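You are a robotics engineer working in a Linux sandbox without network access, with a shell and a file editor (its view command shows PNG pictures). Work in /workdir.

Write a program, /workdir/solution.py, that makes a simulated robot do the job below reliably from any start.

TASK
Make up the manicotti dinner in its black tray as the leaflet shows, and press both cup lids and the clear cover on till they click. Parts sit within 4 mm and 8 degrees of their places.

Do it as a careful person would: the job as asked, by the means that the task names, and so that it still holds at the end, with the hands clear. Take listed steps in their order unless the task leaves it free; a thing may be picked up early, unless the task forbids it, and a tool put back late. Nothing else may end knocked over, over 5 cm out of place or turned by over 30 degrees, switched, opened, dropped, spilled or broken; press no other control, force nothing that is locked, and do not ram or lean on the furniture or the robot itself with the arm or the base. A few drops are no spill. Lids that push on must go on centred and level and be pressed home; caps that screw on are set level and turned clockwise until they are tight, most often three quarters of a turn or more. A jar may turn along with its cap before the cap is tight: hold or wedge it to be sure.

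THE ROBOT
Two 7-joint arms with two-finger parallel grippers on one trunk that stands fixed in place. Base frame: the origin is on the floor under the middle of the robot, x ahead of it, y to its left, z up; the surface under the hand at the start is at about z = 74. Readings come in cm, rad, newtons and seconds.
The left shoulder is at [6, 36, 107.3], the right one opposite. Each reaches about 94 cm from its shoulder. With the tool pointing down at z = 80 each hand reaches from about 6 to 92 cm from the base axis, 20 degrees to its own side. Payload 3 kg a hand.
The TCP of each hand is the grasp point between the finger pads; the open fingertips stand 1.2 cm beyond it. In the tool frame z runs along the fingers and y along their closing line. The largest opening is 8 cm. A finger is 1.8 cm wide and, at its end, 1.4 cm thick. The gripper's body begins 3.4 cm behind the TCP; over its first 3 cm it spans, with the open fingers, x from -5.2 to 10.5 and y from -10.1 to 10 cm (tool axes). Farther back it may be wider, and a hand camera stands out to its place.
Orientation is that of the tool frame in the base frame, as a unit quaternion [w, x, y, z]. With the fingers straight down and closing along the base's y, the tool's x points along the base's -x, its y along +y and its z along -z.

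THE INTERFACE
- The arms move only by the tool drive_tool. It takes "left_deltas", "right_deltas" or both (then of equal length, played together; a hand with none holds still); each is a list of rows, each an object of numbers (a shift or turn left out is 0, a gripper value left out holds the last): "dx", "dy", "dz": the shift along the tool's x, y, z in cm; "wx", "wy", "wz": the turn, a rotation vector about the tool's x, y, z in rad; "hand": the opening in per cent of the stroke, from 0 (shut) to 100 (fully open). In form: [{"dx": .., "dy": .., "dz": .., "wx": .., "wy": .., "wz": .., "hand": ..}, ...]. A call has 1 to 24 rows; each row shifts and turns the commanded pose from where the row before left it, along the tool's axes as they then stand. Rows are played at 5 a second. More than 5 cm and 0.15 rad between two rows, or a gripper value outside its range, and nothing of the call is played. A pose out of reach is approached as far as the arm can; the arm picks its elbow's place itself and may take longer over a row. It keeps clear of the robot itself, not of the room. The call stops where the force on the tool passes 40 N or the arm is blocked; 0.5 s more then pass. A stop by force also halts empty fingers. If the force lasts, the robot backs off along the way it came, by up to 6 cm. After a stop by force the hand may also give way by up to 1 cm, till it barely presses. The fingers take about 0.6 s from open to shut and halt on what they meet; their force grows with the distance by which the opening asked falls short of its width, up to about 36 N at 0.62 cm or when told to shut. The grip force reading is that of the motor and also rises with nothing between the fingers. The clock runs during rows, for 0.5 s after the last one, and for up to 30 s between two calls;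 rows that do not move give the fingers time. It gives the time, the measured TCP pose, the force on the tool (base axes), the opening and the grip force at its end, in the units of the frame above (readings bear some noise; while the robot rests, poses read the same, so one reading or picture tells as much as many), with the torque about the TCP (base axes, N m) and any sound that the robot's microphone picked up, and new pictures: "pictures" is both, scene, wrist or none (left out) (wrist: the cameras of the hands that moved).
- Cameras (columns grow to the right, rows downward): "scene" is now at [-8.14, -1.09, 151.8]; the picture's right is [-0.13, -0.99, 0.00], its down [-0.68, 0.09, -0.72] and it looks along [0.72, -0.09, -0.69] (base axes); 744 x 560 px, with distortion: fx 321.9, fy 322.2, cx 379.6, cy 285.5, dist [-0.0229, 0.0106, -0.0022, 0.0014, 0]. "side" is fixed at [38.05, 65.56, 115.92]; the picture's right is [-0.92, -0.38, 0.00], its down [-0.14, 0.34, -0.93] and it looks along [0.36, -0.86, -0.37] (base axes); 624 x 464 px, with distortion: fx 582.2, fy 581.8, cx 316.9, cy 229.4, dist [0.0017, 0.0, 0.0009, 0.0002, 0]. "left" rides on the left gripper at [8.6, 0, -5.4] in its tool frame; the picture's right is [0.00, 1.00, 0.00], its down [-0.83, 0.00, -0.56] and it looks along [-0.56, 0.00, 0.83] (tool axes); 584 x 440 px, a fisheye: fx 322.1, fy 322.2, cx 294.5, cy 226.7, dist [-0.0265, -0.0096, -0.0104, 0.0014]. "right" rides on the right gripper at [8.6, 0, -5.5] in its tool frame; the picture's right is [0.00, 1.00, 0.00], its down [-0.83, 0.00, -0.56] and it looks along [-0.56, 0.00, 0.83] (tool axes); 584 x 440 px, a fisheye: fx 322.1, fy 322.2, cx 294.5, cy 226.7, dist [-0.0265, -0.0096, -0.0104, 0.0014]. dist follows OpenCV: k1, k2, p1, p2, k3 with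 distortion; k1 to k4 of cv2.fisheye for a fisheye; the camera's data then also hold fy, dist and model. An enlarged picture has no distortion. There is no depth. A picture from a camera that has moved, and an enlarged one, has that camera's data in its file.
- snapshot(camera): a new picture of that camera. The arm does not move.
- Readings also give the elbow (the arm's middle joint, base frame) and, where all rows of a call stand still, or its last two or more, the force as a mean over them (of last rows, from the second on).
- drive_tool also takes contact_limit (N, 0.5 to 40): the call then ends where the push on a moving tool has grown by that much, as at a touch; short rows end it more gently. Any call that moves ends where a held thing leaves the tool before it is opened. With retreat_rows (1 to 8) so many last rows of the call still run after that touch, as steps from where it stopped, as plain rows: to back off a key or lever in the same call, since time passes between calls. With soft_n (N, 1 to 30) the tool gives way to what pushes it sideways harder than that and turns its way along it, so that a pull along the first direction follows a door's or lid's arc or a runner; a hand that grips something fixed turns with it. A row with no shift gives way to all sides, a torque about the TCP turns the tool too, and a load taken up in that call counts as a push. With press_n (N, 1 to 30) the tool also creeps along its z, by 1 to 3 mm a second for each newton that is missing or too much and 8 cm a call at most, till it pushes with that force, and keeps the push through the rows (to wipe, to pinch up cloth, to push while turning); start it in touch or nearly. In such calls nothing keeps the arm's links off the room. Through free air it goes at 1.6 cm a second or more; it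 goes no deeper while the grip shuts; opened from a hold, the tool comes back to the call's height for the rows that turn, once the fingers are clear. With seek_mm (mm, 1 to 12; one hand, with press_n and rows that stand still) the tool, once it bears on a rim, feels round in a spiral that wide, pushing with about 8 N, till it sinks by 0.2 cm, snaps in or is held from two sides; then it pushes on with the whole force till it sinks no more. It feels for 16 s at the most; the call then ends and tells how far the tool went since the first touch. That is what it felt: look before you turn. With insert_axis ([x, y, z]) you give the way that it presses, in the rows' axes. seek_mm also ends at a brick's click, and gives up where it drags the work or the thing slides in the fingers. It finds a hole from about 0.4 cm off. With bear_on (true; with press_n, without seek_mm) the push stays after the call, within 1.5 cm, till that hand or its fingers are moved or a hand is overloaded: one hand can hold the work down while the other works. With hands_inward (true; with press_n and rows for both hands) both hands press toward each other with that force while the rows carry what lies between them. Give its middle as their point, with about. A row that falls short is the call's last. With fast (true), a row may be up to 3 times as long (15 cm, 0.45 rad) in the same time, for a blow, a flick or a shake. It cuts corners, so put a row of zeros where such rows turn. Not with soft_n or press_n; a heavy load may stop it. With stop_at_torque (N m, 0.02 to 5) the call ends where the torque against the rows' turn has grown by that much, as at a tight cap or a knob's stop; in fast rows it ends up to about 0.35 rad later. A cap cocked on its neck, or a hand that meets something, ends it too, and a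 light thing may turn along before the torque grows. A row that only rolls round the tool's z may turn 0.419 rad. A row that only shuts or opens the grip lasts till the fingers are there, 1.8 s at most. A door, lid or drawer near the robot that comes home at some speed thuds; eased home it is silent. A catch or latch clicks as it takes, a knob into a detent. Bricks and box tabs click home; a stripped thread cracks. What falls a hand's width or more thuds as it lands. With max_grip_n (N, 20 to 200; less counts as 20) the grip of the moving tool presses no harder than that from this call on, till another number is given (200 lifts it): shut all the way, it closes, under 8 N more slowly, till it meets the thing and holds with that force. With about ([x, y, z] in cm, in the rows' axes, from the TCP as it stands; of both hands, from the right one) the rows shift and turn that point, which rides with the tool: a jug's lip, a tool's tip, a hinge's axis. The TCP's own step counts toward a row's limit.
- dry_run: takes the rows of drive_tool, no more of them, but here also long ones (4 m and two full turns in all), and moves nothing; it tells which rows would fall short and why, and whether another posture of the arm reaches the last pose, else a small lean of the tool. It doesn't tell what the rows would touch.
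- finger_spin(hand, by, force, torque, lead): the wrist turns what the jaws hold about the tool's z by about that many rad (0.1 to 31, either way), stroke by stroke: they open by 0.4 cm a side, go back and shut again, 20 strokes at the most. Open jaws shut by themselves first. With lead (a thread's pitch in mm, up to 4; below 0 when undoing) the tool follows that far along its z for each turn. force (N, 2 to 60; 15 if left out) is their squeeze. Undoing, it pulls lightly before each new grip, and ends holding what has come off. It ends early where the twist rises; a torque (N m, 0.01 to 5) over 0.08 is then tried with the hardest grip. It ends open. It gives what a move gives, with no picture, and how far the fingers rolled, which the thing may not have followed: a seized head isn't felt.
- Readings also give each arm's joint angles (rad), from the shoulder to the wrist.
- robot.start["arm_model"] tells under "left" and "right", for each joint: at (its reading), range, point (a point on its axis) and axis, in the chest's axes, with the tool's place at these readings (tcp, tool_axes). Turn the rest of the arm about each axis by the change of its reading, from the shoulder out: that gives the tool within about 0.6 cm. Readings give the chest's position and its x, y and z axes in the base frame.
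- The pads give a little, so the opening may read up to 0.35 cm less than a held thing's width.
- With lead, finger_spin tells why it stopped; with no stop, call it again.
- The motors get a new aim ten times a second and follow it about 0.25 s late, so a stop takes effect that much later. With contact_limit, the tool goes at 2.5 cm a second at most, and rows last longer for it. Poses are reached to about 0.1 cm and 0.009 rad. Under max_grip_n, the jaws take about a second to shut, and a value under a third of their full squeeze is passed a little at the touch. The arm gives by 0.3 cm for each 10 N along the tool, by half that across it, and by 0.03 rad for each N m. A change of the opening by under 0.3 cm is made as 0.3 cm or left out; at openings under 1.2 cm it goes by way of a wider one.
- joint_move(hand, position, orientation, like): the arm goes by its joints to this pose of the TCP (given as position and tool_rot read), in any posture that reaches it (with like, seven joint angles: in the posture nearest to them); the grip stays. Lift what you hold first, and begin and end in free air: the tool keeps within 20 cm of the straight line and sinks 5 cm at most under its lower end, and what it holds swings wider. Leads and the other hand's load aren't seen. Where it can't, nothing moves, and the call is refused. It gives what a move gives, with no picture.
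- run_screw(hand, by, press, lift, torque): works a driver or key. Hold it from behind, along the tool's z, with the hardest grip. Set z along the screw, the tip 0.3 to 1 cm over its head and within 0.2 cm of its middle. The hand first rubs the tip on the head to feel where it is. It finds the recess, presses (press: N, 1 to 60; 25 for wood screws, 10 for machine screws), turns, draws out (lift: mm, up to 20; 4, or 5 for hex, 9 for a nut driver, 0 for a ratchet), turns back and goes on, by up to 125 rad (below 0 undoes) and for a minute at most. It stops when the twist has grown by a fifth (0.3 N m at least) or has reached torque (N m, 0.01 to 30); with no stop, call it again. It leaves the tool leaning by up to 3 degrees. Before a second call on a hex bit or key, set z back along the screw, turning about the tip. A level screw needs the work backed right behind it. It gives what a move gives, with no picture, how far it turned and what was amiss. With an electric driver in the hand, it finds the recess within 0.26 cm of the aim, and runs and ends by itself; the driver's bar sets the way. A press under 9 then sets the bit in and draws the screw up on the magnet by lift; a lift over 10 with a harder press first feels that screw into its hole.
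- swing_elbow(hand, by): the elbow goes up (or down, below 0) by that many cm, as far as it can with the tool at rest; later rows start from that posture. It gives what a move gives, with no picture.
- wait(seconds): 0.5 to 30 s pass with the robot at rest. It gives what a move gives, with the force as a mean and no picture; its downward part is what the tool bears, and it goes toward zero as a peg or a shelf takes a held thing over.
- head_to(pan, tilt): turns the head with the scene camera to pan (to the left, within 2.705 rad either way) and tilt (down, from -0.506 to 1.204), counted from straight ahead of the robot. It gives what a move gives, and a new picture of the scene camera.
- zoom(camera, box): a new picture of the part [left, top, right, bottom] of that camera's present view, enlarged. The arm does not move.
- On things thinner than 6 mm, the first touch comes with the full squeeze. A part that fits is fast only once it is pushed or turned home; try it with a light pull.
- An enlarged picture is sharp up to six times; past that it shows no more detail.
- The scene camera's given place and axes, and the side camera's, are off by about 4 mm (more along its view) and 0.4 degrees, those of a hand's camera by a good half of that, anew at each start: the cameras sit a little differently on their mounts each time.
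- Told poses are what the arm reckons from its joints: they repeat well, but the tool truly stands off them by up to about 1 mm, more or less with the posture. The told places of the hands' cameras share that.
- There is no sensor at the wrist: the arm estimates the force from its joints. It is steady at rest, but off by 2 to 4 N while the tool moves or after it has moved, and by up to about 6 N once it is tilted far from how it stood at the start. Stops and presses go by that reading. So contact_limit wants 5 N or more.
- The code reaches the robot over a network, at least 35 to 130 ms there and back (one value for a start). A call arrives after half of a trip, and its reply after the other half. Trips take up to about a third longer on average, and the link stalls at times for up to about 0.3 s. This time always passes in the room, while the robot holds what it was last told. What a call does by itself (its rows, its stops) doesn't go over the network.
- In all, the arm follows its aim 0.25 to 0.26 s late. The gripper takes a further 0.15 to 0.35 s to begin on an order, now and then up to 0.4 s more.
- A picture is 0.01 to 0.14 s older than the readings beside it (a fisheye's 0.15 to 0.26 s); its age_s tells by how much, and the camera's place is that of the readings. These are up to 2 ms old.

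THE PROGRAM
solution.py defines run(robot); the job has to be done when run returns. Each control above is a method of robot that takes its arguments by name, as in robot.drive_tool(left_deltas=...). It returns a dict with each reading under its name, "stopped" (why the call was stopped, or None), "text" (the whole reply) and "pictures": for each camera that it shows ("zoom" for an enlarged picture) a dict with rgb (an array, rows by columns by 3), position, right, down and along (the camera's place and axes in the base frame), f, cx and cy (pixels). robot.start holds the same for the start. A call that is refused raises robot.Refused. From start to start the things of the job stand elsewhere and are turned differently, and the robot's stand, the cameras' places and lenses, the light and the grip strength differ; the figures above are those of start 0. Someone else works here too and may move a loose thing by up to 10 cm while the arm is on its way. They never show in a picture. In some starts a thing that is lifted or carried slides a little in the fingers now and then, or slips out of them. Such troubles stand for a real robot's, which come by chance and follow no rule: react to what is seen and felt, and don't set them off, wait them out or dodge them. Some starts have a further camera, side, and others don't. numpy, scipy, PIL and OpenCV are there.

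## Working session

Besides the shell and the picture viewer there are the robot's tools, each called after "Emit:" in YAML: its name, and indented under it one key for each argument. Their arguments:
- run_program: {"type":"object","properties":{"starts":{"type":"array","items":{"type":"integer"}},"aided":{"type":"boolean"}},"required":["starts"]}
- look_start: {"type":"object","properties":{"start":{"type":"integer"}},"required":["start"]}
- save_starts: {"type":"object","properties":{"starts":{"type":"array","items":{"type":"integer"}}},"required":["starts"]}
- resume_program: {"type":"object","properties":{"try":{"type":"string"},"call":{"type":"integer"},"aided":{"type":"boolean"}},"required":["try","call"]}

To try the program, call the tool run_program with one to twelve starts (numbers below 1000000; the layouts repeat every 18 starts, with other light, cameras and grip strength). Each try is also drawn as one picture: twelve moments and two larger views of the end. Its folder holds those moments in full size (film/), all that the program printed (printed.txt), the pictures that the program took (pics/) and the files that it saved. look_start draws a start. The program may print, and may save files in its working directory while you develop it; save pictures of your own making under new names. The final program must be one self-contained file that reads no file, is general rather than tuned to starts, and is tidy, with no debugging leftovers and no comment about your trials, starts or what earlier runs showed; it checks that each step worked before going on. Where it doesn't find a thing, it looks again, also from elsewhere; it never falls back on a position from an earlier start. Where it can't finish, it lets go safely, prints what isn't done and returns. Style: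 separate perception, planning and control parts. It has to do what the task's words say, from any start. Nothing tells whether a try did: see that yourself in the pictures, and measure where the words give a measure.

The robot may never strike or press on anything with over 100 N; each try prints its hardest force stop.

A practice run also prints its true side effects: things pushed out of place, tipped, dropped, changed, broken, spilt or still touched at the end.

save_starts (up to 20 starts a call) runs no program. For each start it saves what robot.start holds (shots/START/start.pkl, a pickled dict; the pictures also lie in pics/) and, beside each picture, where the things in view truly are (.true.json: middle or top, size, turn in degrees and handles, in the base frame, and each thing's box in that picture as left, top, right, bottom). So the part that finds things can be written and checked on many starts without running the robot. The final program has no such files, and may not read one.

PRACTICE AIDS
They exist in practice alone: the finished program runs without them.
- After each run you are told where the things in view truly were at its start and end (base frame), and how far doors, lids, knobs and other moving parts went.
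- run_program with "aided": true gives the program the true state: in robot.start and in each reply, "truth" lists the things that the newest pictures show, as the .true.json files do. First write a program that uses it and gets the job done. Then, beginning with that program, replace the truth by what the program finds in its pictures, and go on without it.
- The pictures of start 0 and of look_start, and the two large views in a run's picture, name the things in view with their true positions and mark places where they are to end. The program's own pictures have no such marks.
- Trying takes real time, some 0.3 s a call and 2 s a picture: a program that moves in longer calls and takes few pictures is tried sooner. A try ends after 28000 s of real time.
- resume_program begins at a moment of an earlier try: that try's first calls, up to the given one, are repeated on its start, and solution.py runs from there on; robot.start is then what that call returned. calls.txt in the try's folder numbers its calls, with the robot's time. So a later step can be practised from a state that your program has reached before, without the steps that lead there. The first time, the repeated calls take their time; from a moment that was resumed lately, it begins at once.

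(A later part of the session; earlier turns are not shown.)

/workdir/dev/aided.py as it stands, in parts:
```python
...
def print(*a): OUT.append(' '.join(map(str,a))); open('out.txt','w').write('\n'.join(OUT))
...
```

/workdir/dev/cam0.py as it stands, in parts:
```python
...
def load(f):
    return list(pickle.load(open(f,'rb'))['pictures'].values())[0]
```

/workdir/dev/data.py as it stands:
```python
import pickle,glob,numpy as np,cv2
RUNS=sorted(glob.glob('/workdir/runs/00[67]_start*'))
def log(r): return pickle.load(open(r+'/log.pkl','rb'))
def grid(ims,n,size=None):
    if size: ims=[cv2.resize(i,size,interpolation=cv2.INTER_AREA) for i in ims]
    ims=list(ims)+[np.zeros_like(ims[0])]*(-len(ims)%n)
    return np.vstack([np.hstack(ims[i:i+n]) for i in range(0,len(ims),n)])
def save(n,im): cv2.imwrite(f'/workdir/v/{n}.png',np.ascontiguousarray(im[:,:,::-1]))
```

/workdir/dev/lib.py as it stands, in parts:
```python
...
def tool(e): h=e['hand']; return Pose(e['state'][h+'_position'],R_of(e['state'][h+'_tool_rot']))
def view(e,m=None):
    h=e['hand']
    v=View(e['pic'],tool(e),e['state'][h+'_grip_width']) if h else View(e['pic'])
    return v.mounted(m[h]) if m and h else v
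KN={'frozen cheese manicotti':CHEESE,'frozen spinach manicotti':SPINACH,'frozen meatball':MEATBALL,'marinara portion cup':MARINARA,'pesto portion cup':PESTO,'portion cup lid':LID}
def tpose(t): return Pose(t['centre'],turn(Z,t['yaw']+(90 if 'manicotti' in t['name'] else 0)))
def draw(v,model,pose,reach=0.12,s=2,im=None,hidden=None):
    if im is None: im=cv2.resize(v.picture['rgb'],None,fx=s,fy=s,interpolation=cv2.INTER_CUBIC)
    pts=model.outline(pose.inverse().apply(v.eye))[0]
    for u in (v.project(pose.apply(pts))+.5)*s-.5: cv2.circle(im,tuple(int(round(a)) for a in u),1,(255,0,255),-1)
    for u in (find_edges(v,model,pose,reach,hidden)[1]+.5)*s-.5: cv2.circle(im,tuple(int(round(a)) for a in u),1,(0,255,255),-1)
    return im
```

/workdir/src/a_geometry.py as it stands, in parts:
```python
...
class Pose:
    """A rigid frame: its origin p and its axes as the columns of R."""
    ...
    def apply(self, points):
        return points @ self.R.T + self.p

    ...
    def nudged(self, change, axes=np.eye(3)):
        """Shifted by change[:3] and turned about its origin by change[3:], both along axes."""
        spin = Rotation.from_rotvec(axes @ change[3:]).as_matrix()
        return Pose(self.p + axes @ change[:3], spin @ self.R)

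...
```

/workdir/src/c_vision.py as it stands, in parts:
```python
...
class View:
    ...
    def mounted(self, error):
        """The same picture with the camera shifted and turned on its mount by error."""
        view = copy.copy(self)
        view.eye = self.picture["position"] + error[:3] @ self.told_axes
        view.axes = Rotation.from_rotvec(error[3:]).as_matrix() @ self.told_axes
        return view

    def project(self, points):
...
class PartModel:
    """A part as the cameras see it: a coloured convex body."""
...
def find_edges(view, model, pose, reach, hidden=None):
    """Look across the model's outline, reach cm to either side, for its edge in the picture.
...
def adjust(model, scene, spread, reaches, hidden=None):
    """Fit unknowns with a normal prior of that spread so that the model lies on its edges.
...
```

View /workdir/v/b.png

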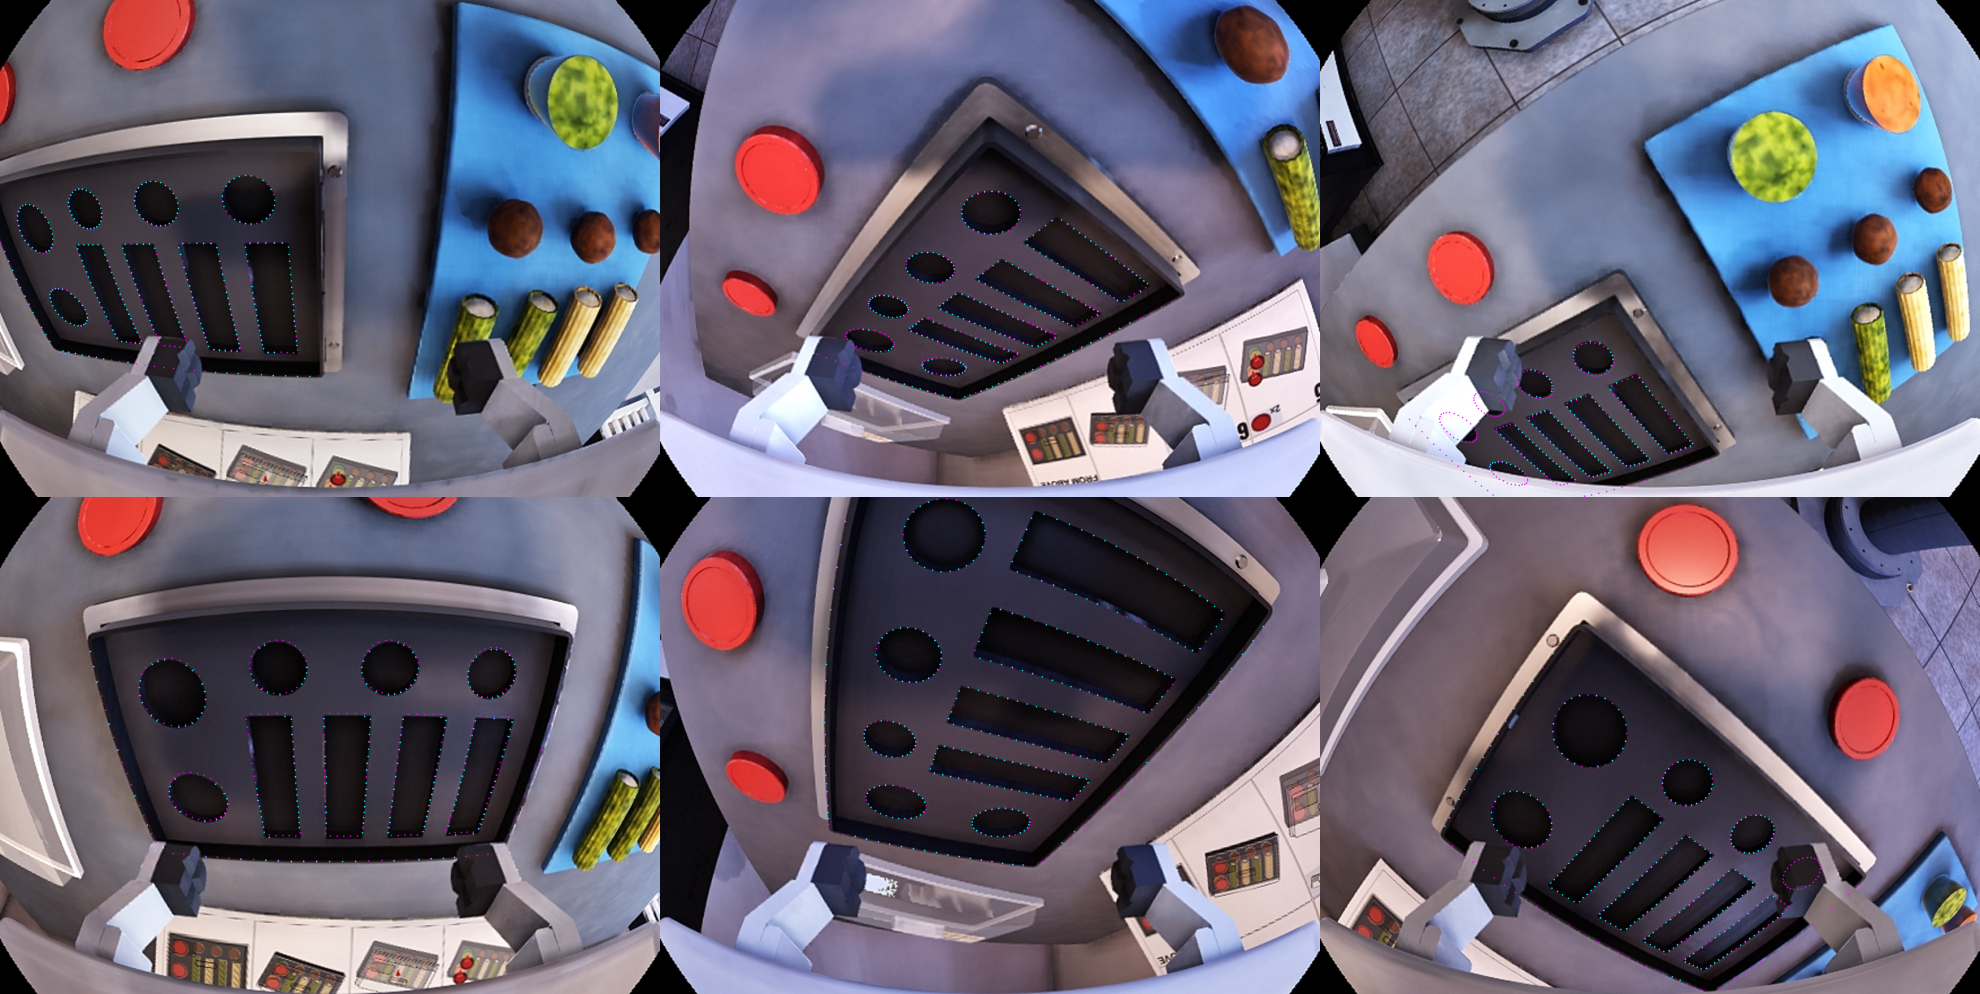

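```bash
cd /workdir && cat > /tmp/a.py <<'E'
exec(open('dev/lib.py').read())
def cal2(V,tray,sv=0.04,sr=0.001):
    views=[(i,v) for i,h in enumerate(V) for v in V[h]]; n=len(V)
    def scene(u):
        pose=tray.nudged(u[:6])
        return [(v.mounted(u[6*i+6:6*i+12]),pose.nudged(u[6+6*n+6*k:12+6*n+6*k])) for k,(i,v) in enumerate(views)]
    spread=np.array([1,1,.02,1e-4,1e-4,.05]+[.2,.2,.3,.006,.006,.006]*n+[sv,sv,sv,sr,sr,sr]*len(views))
    f,q=adjust(TRAY,scene,spread,(0.6,0.4,0.25,0.12,0.08)); return f,q,scene(f)
RES=[];PV=[]
for r in RUNS:
    L=log(r); V={h:[view(e) for e in L if e['tag']=='cal' and e['hand']==h] for h in('left','right')}
    f,q,sc=cal2(V,Pose([77.6,-14,74]))
    print(r[-7:],(f[[0,1,2,5]]*[1,1,1,57]).round(2),'%.2f'%q,(f[6:18]*([1,1,1,57,57,57]*2)).round(2),f[18:].reshape(-1,6)[:,:3].std(0).round(2)); PV.append(f[18:].reshape(-1,6))
    for v,pose in sc:
        pts,hits,ac,w,_=find_edges(v,TRAY,pose,0.15)
        allp=np.vstack([TRAY.points,TRAY.rim]); alln=np.vstack([TRAY.normals,TRAY.rim_normals]); j=np.abs(pts[:,None]-allp).sum(2).argmin(1)
        d=((hits-v.project(pose.apply(pts)))*ac).sum(1); g=((v.project(pose.apply(pts+0.01*alln[j]))-v.project(pose.apply(pts)))*ac).sum(1)/0.01; gz=((v.project(pose.apply(pts+0.01*Z))-v.project(pose.apply(pts)))*ac).sum(1)/0.01
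        RES.append(np.c_[j,d,g,gz])
print(np.mean(PV,0)*[1,1,1,57,57,57])
RES=np.vstack(RES); j=RES[:,0].astype(int); P=allp[j]; N=alln[j]
from scipy.optimize import least_squares
def sub(name,sel):
    A=np.c_[RES[sel,2]*N[sel,0],RES[sel,2]*N[sel,1],RES[sel,2]*abs(N[sel,0])**2,RES[sel,2]*abs(N[sel,1])**2,RES[sel,3]]
    s=least_squares(lambda x:A@x-RES[sel,1],np.zeros(5),loss='cauchy',f_scale=.4); print(name,'dx dy sx sy dz',s.x,np.median(abs(s.fun)).round(2))
for c in SLOTS: sub('slot',(abs(P[:,1]-c[1])<1.4)&(P[:,0]>-2.6)&(P[:,2]<2))
for c in BALL_POCKETS+CUP_POCKETS: sub('round',(np.linalg.norm((P-c)[:,:2],axis=1)<2.3)&(P[:,2]<2))
sub('rim',P[:,2]>2)
E
python /tmp/a.py
```

```text
_start1 [-0.04 -0.02  0.   -0.34] 0.71 [ 0.08 -0.15  0.81  0.09 -0.31 -0.53  0.19 -0.01 -0.42 -0.04  0.17 -0.23] [0.01 0.02 0.02]
_start2 [ 0.06  0.03  0.   -0.14] 0.70 [-0.02 -0.44 -0.18  0.17 -0.29 -0.44  0.02  0.12 -0.12  0.28  0.38 -0.29] [0.02 0.01 0.03]
_start3 [-0.04  0.    0.   -0.32] 0.71 [ 0.   -0.24 -0.35  0.16  0.12 -0.25 -0.12  0.09 -0.05  0.19  0.22 -0.13] [0.02 0.01 0.02]
_start4 [ 0.07 -0.01  0.   -0.2 ] 0.79 [ 0.18 -0.33  0.15  0.04 -0.3  -0.39 -0.11  0.11 -0.04  0.13  0.1  -0.04] [0.01 0.01 0.01]
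_start5 [0.03 0.09 0.   0.08] 0.67 [-0.04 -0.22  0.39 -0.23  0.    0.03 -0.15  0.04 -0.1  -0.02  0.04 -0.23] [0.01 0.01 0.02]
_start6 [-0.   -0.04  0.    0.05] 0.76 [ 0.23 -0.19 -0.18  0.15 -0.29 -0.04 -0.05 -0.11  0.18  0.13 -0.19  0.15] [0.01 0.01 0.01]
start10 [ 0.03  0.01  0.   -0.15] 0.63 [ 0.37 -0.24 -0.44  0.38 -0.25 -0.55 -0.06 -0.04 -0.01  0.15  0.14 -0.07] [0.02 0.02 0.02]
start11 [-0.03  0.01  0.   -0.01] 0.74 [ 0.03 -0.1  -0.51  0.49  0.17 -0.29  0.01  0.11  0.05  0.16 -0.27  0.17] [0.01 0.01 0.02]
start12 [-0.    0.1   0.    0.14] 0.80 [ 0.29 -0.07  0.04  0.37 -0.34 -0.08  0.04  0.33 -0.01  0.44  0.19  0.  ] [0.02 0.03 0.04]
start13 [ 0.01 -0.03  0.   -0.29] 0.83 [ 0.04 -0.16  0.09  0.11  0.09 -0.57  0.04  0.1   0.34  0.11  0.15 -0.21] [0.02 0.04 0.02]
_start2 [0.08 0.07 0.   0.1 ] 0.66 [ 0.05 -0.4  -0.21  0.19 -0.2  -0.14 -0.03  0.04 -0.04  0.28  0.18 -0.22] [0.02 0.01 0.02]
_start7 [ 0.08 -0.08 -0.    0.04] 0.73 [ 0.04 -0.13 -0.    0.05 -0.15  0.02  0.1  -0.03 -0.16  0.08  0.09  0.02] [0.01 0.02 0.  ]
_start8 [ 0.01  0.07  0.   -0.24] 0.69 [ 0.1  -0.27  0.23  0.12 -0.13 -0.37 -0.04 -0.12  0.39  0.17  0.11 -0.44] [0.01 0.01 0.02]
_start9 [ 0.03 -0.05  0.   -0.19] 0.85 [ 0.33  0.11 -0.32  0.23 -0.15 -0.1   0.09 -0.   -0.33  0.13 -0.07 -0.11] [0.03 0.02 0.04]
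[[ 0.016 -0.016  0.022  0.004 -0.    -0.004]
 [ 0.003  0.003  0.009 -0.001  0.    -0.002]
 [-0.012  0.015 -0.023 -0.003  0.001  0.004]
 [ 0.008  0.001  0.013 -0.     0.     0.003]
 [-0.006 -0.001 -0.006  0.001 -0.     0.002]
 [-0.01  -0.002 -0.007 -0.001 -0.    -0.002]]
slot dx dy sx sy dz [ 0.003  0.023 -0.002 -0.014  0.005] 0.19
slot dx dy sx sy dz [-0.008  0.005 -0.011 -0.021  0.017] 0.19
slot dx dy sx sy dz [-0.011  0.002 -0.014 -0.029  0.018] 0.19
slot dx dy sx sy dz [-0.007 -0.007 -0.014 -0.031  0.019] 0.19
round dx dy sx sy dz [-0.012  0.009 -0.02  -0.02  -0.01 ] 0.26
round dx dy sx sy dz [-0.022  0.007 -0.028 -0.03   0.008] 0.23
round dx dy sx sy dz [-0.023  0.002 -0.032 -0.037  0.01 ] 0.2
round dx dy sx sy dz [-0.019 -0.015 -0.048 -0.041  0.023] 0.2
round dx dy sx sy dz [-0.031  0.001 -0.035 -0.037  0.021] 0.22
rim dx dy sx sy dz [-0.003 -0.028  0.007  0.005 -0.056] 0.24
```

```bash
cd /workdir && cat >> dev/lib.py <<'E'
try: MOUNT={r:(Pose(p,R),m) for r,(p,R,m) in pickle.load(open('/workdir/dev/mounts.pkl','rb')).items()}
except Exception: pass
def near(e,name=None,at=None):
    at=tool(e).p if at is None else at
    return min((t for t in e['truth'] if t['name']==(name or e['name'])),key=lambda t:np.linalg.norm((np.array(t['centre'])-at)*[.3 if 'mani' in t['name'] else 1,1,1]))
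def crop(im,uv,s,r=170):
    im=cv2.copyMakeBorder(im,r,r,r,r,cv2.BORDER_CONSTANT); x,y=np.clip(np.int32(uv*s),0,[im.shape[1]-2*r,im.shape[0]-2*r]); return im[y:y+2*r,x:x+2*r]
E
cat > /tmp/a.py <<'E'
exec(open('dev/lib.py').read())
from collections import defaultdict
rng=np.random.default_rng(0); E=defaultdict(list); ims=defaultdict(list)
for r in RUNS:
    L=log(r); tray,m=MOUNT[r]
    for i,e in enumerate(L):
        if e['tag'] not in('look2','gripped','held','placed') or e['name'] not in KN: continue
        k=KN[e['name']]; t=near(e); P=tpose(t); v=view(e,m)
        if t['tilt']>1 and k.form!='roll': continue
        g=P.nudged(rng.normal(size=6)*[.2,.2,0,0,0,.03])
        f,q=fit(PartModel(k),[v],g,[1,1,.03,.002,.002,.2 if k.form=='roll' else 1e-4],(0.7,0.4,0.2,0.12))
        E[k.name,e['tag']].append([*(f.p-P.p),(f.yaw-P.yaw+90)%180-90 if k.form=='roll' else 0,q])
        if r.endswith(('start11','start4')) : ims[k.name,e['tag']].append(crop(draw(v,PartModel(k),f),v.project(f.p),2,150))
for k in sorted(E):
    a=np.array(E[k]); print('%-18s %-8s'%k,len(a),'mean',a.mean(0).round(2),'sd',a.std(0).round(2),'max',abs(a[:,:4]).max(0).round(2),'minq %.2f'%a[:,4].min())
save('b',grid([ims[k][0] for k in sorted(ims)],8,(240,240)))
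E
time python /tmp/a.py
```

```text
cheese manicotti   gripped  79 mean [ 0.02 -0.04  0.   -0.45  0.56] sd [0.17 0.06 0.   0.67 0.13] max [0.68 0.19 0.01 2.81] minq 0.28
cheese manicotti   held     76 mean [ 0.01 -0.05  0.   -0.79  0.54] sd [0.1  0.06 0.   0.47 0.09] max [0.29 0.16 0.01 1.79] minq 0.34
cheese manicotti   look2    79 mean [ 0.1  -0.07  0.   -0.26  0.5 ] sd [0.2  0.09 0.   1.06 0.11] max [0.67 0.25 0.01 8.49] minq 0.12
cheese manicotti   placed   76 mean [ 0.14 -0.07  0.   -0.22  0.46] sd [0.25 0.08 0.   2.16 0.09] max [ 0.74  0.23  0.01 18.12] minq 0.22
cup lid            gripped  33 mean [ 0.01  0.03 -0.    0.    0.84] sd [0.1  0.07 0.01 0.   0.07] max [0.24 0.21 0.02 0.  ] minq 0.67
cup lid            held     28 mean [-0.01 -0.01  0.    0.    0.67] sd [0.11 0.07 0.01 0.   0.13] max [0.34 0.15 0.01 0.  ] minq 0.40
cup lid            look2    33 mean [ 0.03  0.03 -0.    0.    0.73] sd [0.1  0.13 0.01 0.   0.14] max [0.26 0.44 0.02 0.  ] minq 0.38
cup lid            placed   28 mean [-0.06  0.01  0.01  0.    0.57] sd [0.1  0.07 0.01 0.   0.24] max [0.34 0.16 0.02 0.  ] minq 0.22
marinara cup       gripped  21 mean [-0.3  -0.01 -0.    0.    0.32] sd [0.23 0.11 0.   0.   0.05] max [0.98 0.25 0.01 0.  ] minq 0.24
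marinara cup       held     21 mean [-0.09  0.01 -0.    0.    0.33] sd [0.19 0.09 0.   0.   0.1 ] max [0.61 0.19 0.01 0.  ] minq 0.14
marinara cup       look2    22 mean [-0.03  0.01  0.    0.    0.36] sd [0.21 0.11 0.   0.   0.11] max [0.52 0.3  0.01 0.  ] minq 0.00
marinara cup       placed   21 mean [0.03 0.01 0.   0.   0.33] sd [0.16 0.09 0.   0.   0.08] max [0.36 0.23 0.   0.  ] minq 0.20
meatball           gripped  45 mean [ 0.28  0.01 -0.    0.    0.26] sd [0.4  0.18 0.   0.   0.08] max [0.94 0.42 0.02 0.  ] minq 0.13
meatball           held     38 mean [ 0.13  0.04 -0.01  0.    0.5 ] sd [0.17 0.1  0.01 0.   0.12] max [0.66 0.29 0.02 0.  ] minq 0.28
meatball           look2    49 mean [ 0.16  0.07 -0.    0.    0.29] sd [0.19 0.14 0.   0.   0.1 ] max [0.75 0.32 0.   0.  ] minq 0.10
meatball           placed   17 mean [ 0.05  0.01 -0.    0.    0.61] sd [0.11 0.07 0.   0.   0.08] max [0.22 0.14 0.01 0.  ] minq 0.47
pesto cup          gripped  13 mean [-0.22 -0.01 -0.    0.    0.34] sd [0.15 0.11 0.   0.   0.04] max [0.49 0.26 0.01 0.  ] minq 0.27
pesto cup          held     12 mean [-0.12  0.01 -0.    0.    0.37] sd [0.16 0.08 0.   0.   0.04] max [0.47 0.17 0.01 0.  ] minq 0.29
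pesto cup          look2    14 mean [-0.09 -0.01  0.    0.    0.35] sd [0.12 0.07 0.   0.   0.11] max [0.4  0.16 0.01 0.  ] minq 0.00
pesto cup          placed   13 mean [0.02 0.02 0.   0.   0.3 ] sd [0.09 0.07 0.   0.   0.04] max [0.23 0.14 0.   0.  ] minq 0.21
spinach manicotti  gripped  88 mean [ 0.08 -0.02 -0.   -0.23  0.48] sd [0.22 0.09 0.   1.1  0.19] max [0.66 0.25 0.01 3.82] minq 0.19
spinach manicotti  held     49 mean [-0.04  0.04  0.    0.23  0.61] sd [0.16 0.07 0.   0.63 0.1 ] max [0.81 0.24 0.01 1.75] minq 0.42
spinach manicotti  look2    89 mean [ 0.15 -0.01  0.   -0.11  0.48] sd [0.18 0.11 0.   0.67 0.14] max [0.54 0.4  0.01 2.39] minq 0.16
spinach manicotti  placed   49 mean [ 0.09 -0.02  0.   -0.14  0.41] sd [0.19 0.07 0.   0.68 0.06] max [0.45 0.14 0.01 1.8 ] minq 0.26
real	0m22.941s
user	0m20.663s
sys	0m1.951s
```

View /workdir/v/b.png

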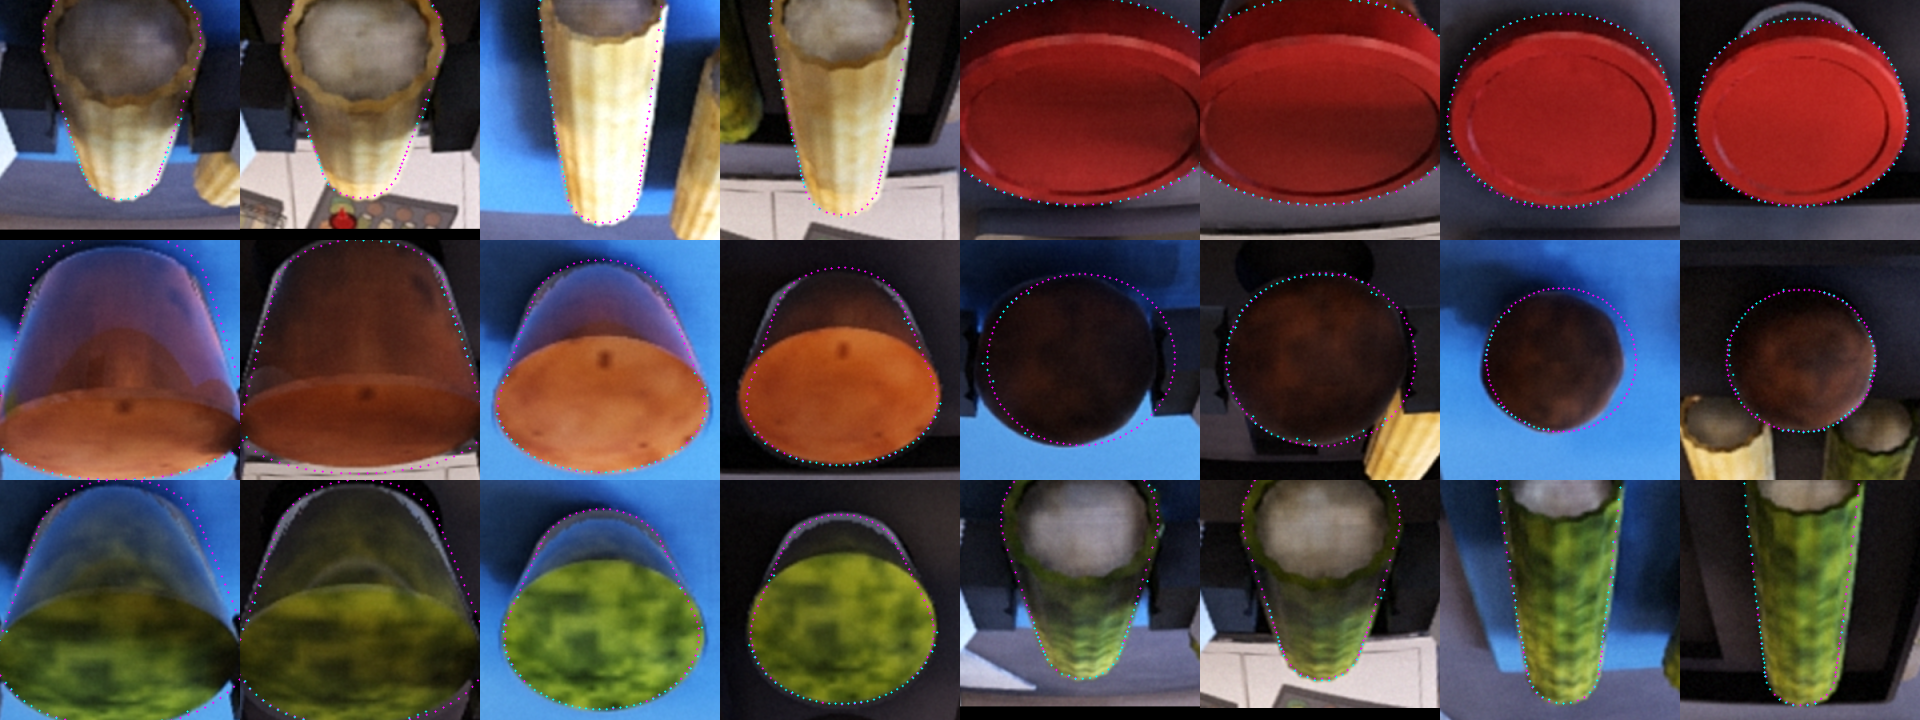

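```bash
cd /workdir && grep -h -A1 -E 'SLID|LOST' runs/00[67]*/out.txt | cut -c1-230 | head -40; grep -h -E 'SLID|LOST' runs/006*/printed.txt | cut -c1-200 | head
```

```text
!!! SLID portion cup lid [0.09 0.09 0.83] [-0.11  0.04  1.18] -56.0 1 5.67 5.67
   snap at 15
--
!!! SLID frozen spinach manicotti [-3.19 -0.03  0.76] [-3.22 -0.03  0.84] -90.0 3 2.66 2.66
    off [0.1  0.15 0.05] -90.0 0 
--
!!! SLID frozen meatball [-0.01 -0.13  1.71] [ 0.02 -0.09  1.74] 19.0 4 3.26 3.26
    off [ 0.   -0.05 -0.02] 19.0 3 
--
!!! LOST frozen cheese manicotti leg 1 [78.49, 9.52, 80.96] 0.0 stopped in row 7 (left hand): the held thing left the tool; the commanded pose is now the measured one
   lies {'name': 'frozen cheese manicotti', 'centre': [82.3, 13.3, 76.6], 'size': [2.7, 10.0, 2.7], 'yaw': -96.0, 'tilt': 0, 'foot_top_z': [75.2, 77.9]}
--
!!! LOST frozen meatball leg 1 [71.12, 9.68, 80.78] 0.0 stopped in row 4 (left hand): the held thing left the tool; the commanded pose is now the measured one
   lies {'name': 'frozen meatball', 'centre': [72.4, 25.3, 76.9], 'size': [3.7, 3.7, 3.4], 'yaw': -101.0, 'tilt': 0, 'foot_top_z': [75.2, 78.6]}
--
!!! SLID frozen meatball [0.01 0.   0.16] [-0.01  0.03  0.25] -84.0 37 3.54 3.54
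    off [0.1  0.05 0.08] -83.0 38 
--
!!! SLID frozen cheese manicotti [-3.19  0.01  0.72] [-3.21 -0.04  0.71] -90.0 5 2.66 2.66
    off [-0.1  -0.05  0.05] -90.0 2 
--
!!! LOST frozen meatball leg 0 [72.27, -4.61, 79.83] 0.0 stopped in row 2 (right hand): the held thing left the tool; the commanded pose is now the measured one
   lies {'name': 'frozen meatball', 'centre': [72.3, -4.5, 76.1], 'size': [3.7, 3.7, 3.4], 'yaw': 1.0, 'tilt': 1, 'foot_top_z': [74.4, 77.9]}
--
!!! LOST frozen meatball leg 0 [72.3, -4.52, 79.86] 0.0 stopped in row 2 (right hand): the held thing left the tool; the commanded pose is now the measured one
   lies {'name': 'frozen meatball', 'centre': [72.3, -4.4, 76.1], 'size': [3.7, 3.7, 3.4], 'yaw': 0.0, 'tilt': 0, 'foot_top_z': [74.4, 77.8]}
--
!!! LOST frozen meatball leg 0 [72.34, -4.41, 79.92] 0.0 stopped in row 2 (right hand): the held thing left the tool; the commanded pose is now the measured one
   lies {'name': 'frozen meatball', 'centre': [72.3, -4.4, 76.1], 'size': [3.7, 3.7, 3.4], 'yaw': -2.0, 'tilt': 0, 'foot_top_z': [74.4, 77.9]}
--
!!! LOST frozen meatball leg 0 [72.28, -4.36, 79.95] 0.58 stopped in row 2 (right hand): the held thing left the tool; the commanded pose is now the measured one
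   lies {'name': 'frozen meatball', 'centre': [72.3, -4.4, 76.1], 'size': [3.7, 3.7, 3.4], 'yaw': -1.0, 'tilt': 0, 'foot_top_z': [74.4, 77.9]}
--
!!! LOST frozen meatball leg 0 [72.26, -4.41, 80.05] 1.22 stopped in row 2 (right hand): the held thing left the tool; the commanded pose is now the measured one
   lies {'name': 'frozen meatball', 'centre': [72.3, -4.4, 76.1], 'size': [3.7, 3.7, 3.4], 'yaw': -2.0, 'tilt': 0, 'foot_top_z': [74.4, 77.8]}
--
!!! SLID frozen meatball [-0.08  0.01  0.2 ] [-0.08 -0.01  0.17] -89.0 4 3.55 3.55
go left [72.12 -4.54 76.04] -> [ 0.24 -0.11  1.93] [0.2, -0.2, 1.6] 3.19 stopped in row 3 (left hand): the force on the tool changed  []
--
!!! SLID dome cover [-0.04 -0.1   2.48] [-0.08 -0.05  3.06] -90.0 0 1.75 1.73
!!! SLID frozen spinach manicotti [-3.12  0.06  1.97] [-3.15  0.01 -0.67] -90.0 1 2.7 2.7
!!! LOST frozen spinach manicotti leg 0 [80.04, 13.41, 80.9] 1.37 stopped in row 4 (left hand): the held thing left the tool; the commanded pose is now the measured one
!!! LOST frozen spinach manicotti leg 1 [79.42, 4.6, 81.06] 1.84 stopped in row 5 (left hand): the held thing left the tool; the commanded pose is now the measured one
!!! SLID frozen spinach manicotti [-2.93 -0.08  1.86] [-2.91 -0.08  1.84] -88.0 6 2.66 2.66
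!!! SLID frozen spinach manicotti [-3.36 -0.22  2.12] [-3.73 -0.07 -0.57] -91.0 1 2.72 2.72
!!! LOST frozen cheese manicotti leg 1 [79.35, 12.72, 80.99] 0.61 stopped in row 5 (left hand): the held thing left the tool; the commanded pose is now the measured one
!!! SLID frozen cheese manicotti [-2.88  0.04  1.43] [-3.04 -0.03  1.27] -84.0 1 2.72 2.66
!!! SLID frozen meatball [ 0.28 -0.03  0.37] [ 0.2  -0.07  0.37] 13.0 3 3.56 3.56
!!! SLID frozen spinach manicotti [-3.11 -0.05  2.13] [-2.87  0.01 -0.66] -90.0 0 2.69 2.69
!!! SLID frozen spinach manicotti [-3.37 -0.09  2.11] [-3.25  0.06 -0.62] -90.0 0 2.7 2.7
```

```bash
cd /workdir && cat > /tmp/a.py <<'E'
exec(open('dev/lib.py').read())
ims=[]
for r in [RUNS[i] for i in (0,6,9)]:
    L=log(r); tray,m=MOUNT[r]
    for n,tag in (('meatball','gripped'),('meatball','held'),('spinach','held'),('cheese','placed'),('marinara','gripped'),('marinara','held'),('pesto','held'),('spinach','gripped')):
        e=[e for e in L if e['tag']==tag and n in e['name']][-1]; v=view(e,m); uv=v.project(tpose(near(e)).p-(2.5*X if n in 'spinach cheese' else 0))
        rgb=crop(v.rgb,uv,1,100); l=np.log(rgb+8); w=(l[...,0]+l[...,1])/2-l[...,2] if n!='meatball' else l[...,0]-(l[...,1]+l[...,2])/2
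        g=np.sqrt((cv2.Sobel(l,-1,1,0)**2+cv2.Sobel(l,-1,0,1)**2).sum(2))/8
        ims.append(np.vstack([np.uint8((rgb/255)**.6*255),np.uint8(np.clip(128+w*130,0,255))[...,None].repeat(3,2),np.uint8(np.clip(g/(g+.1)*300,0,255))[...,None].repeat(3,2)]))
save('b',grid(ims,8))
E
time python /tmp/a.py
```

```text
real	0m0.904s
user	0m0.810s
sys	0m0.189s
```

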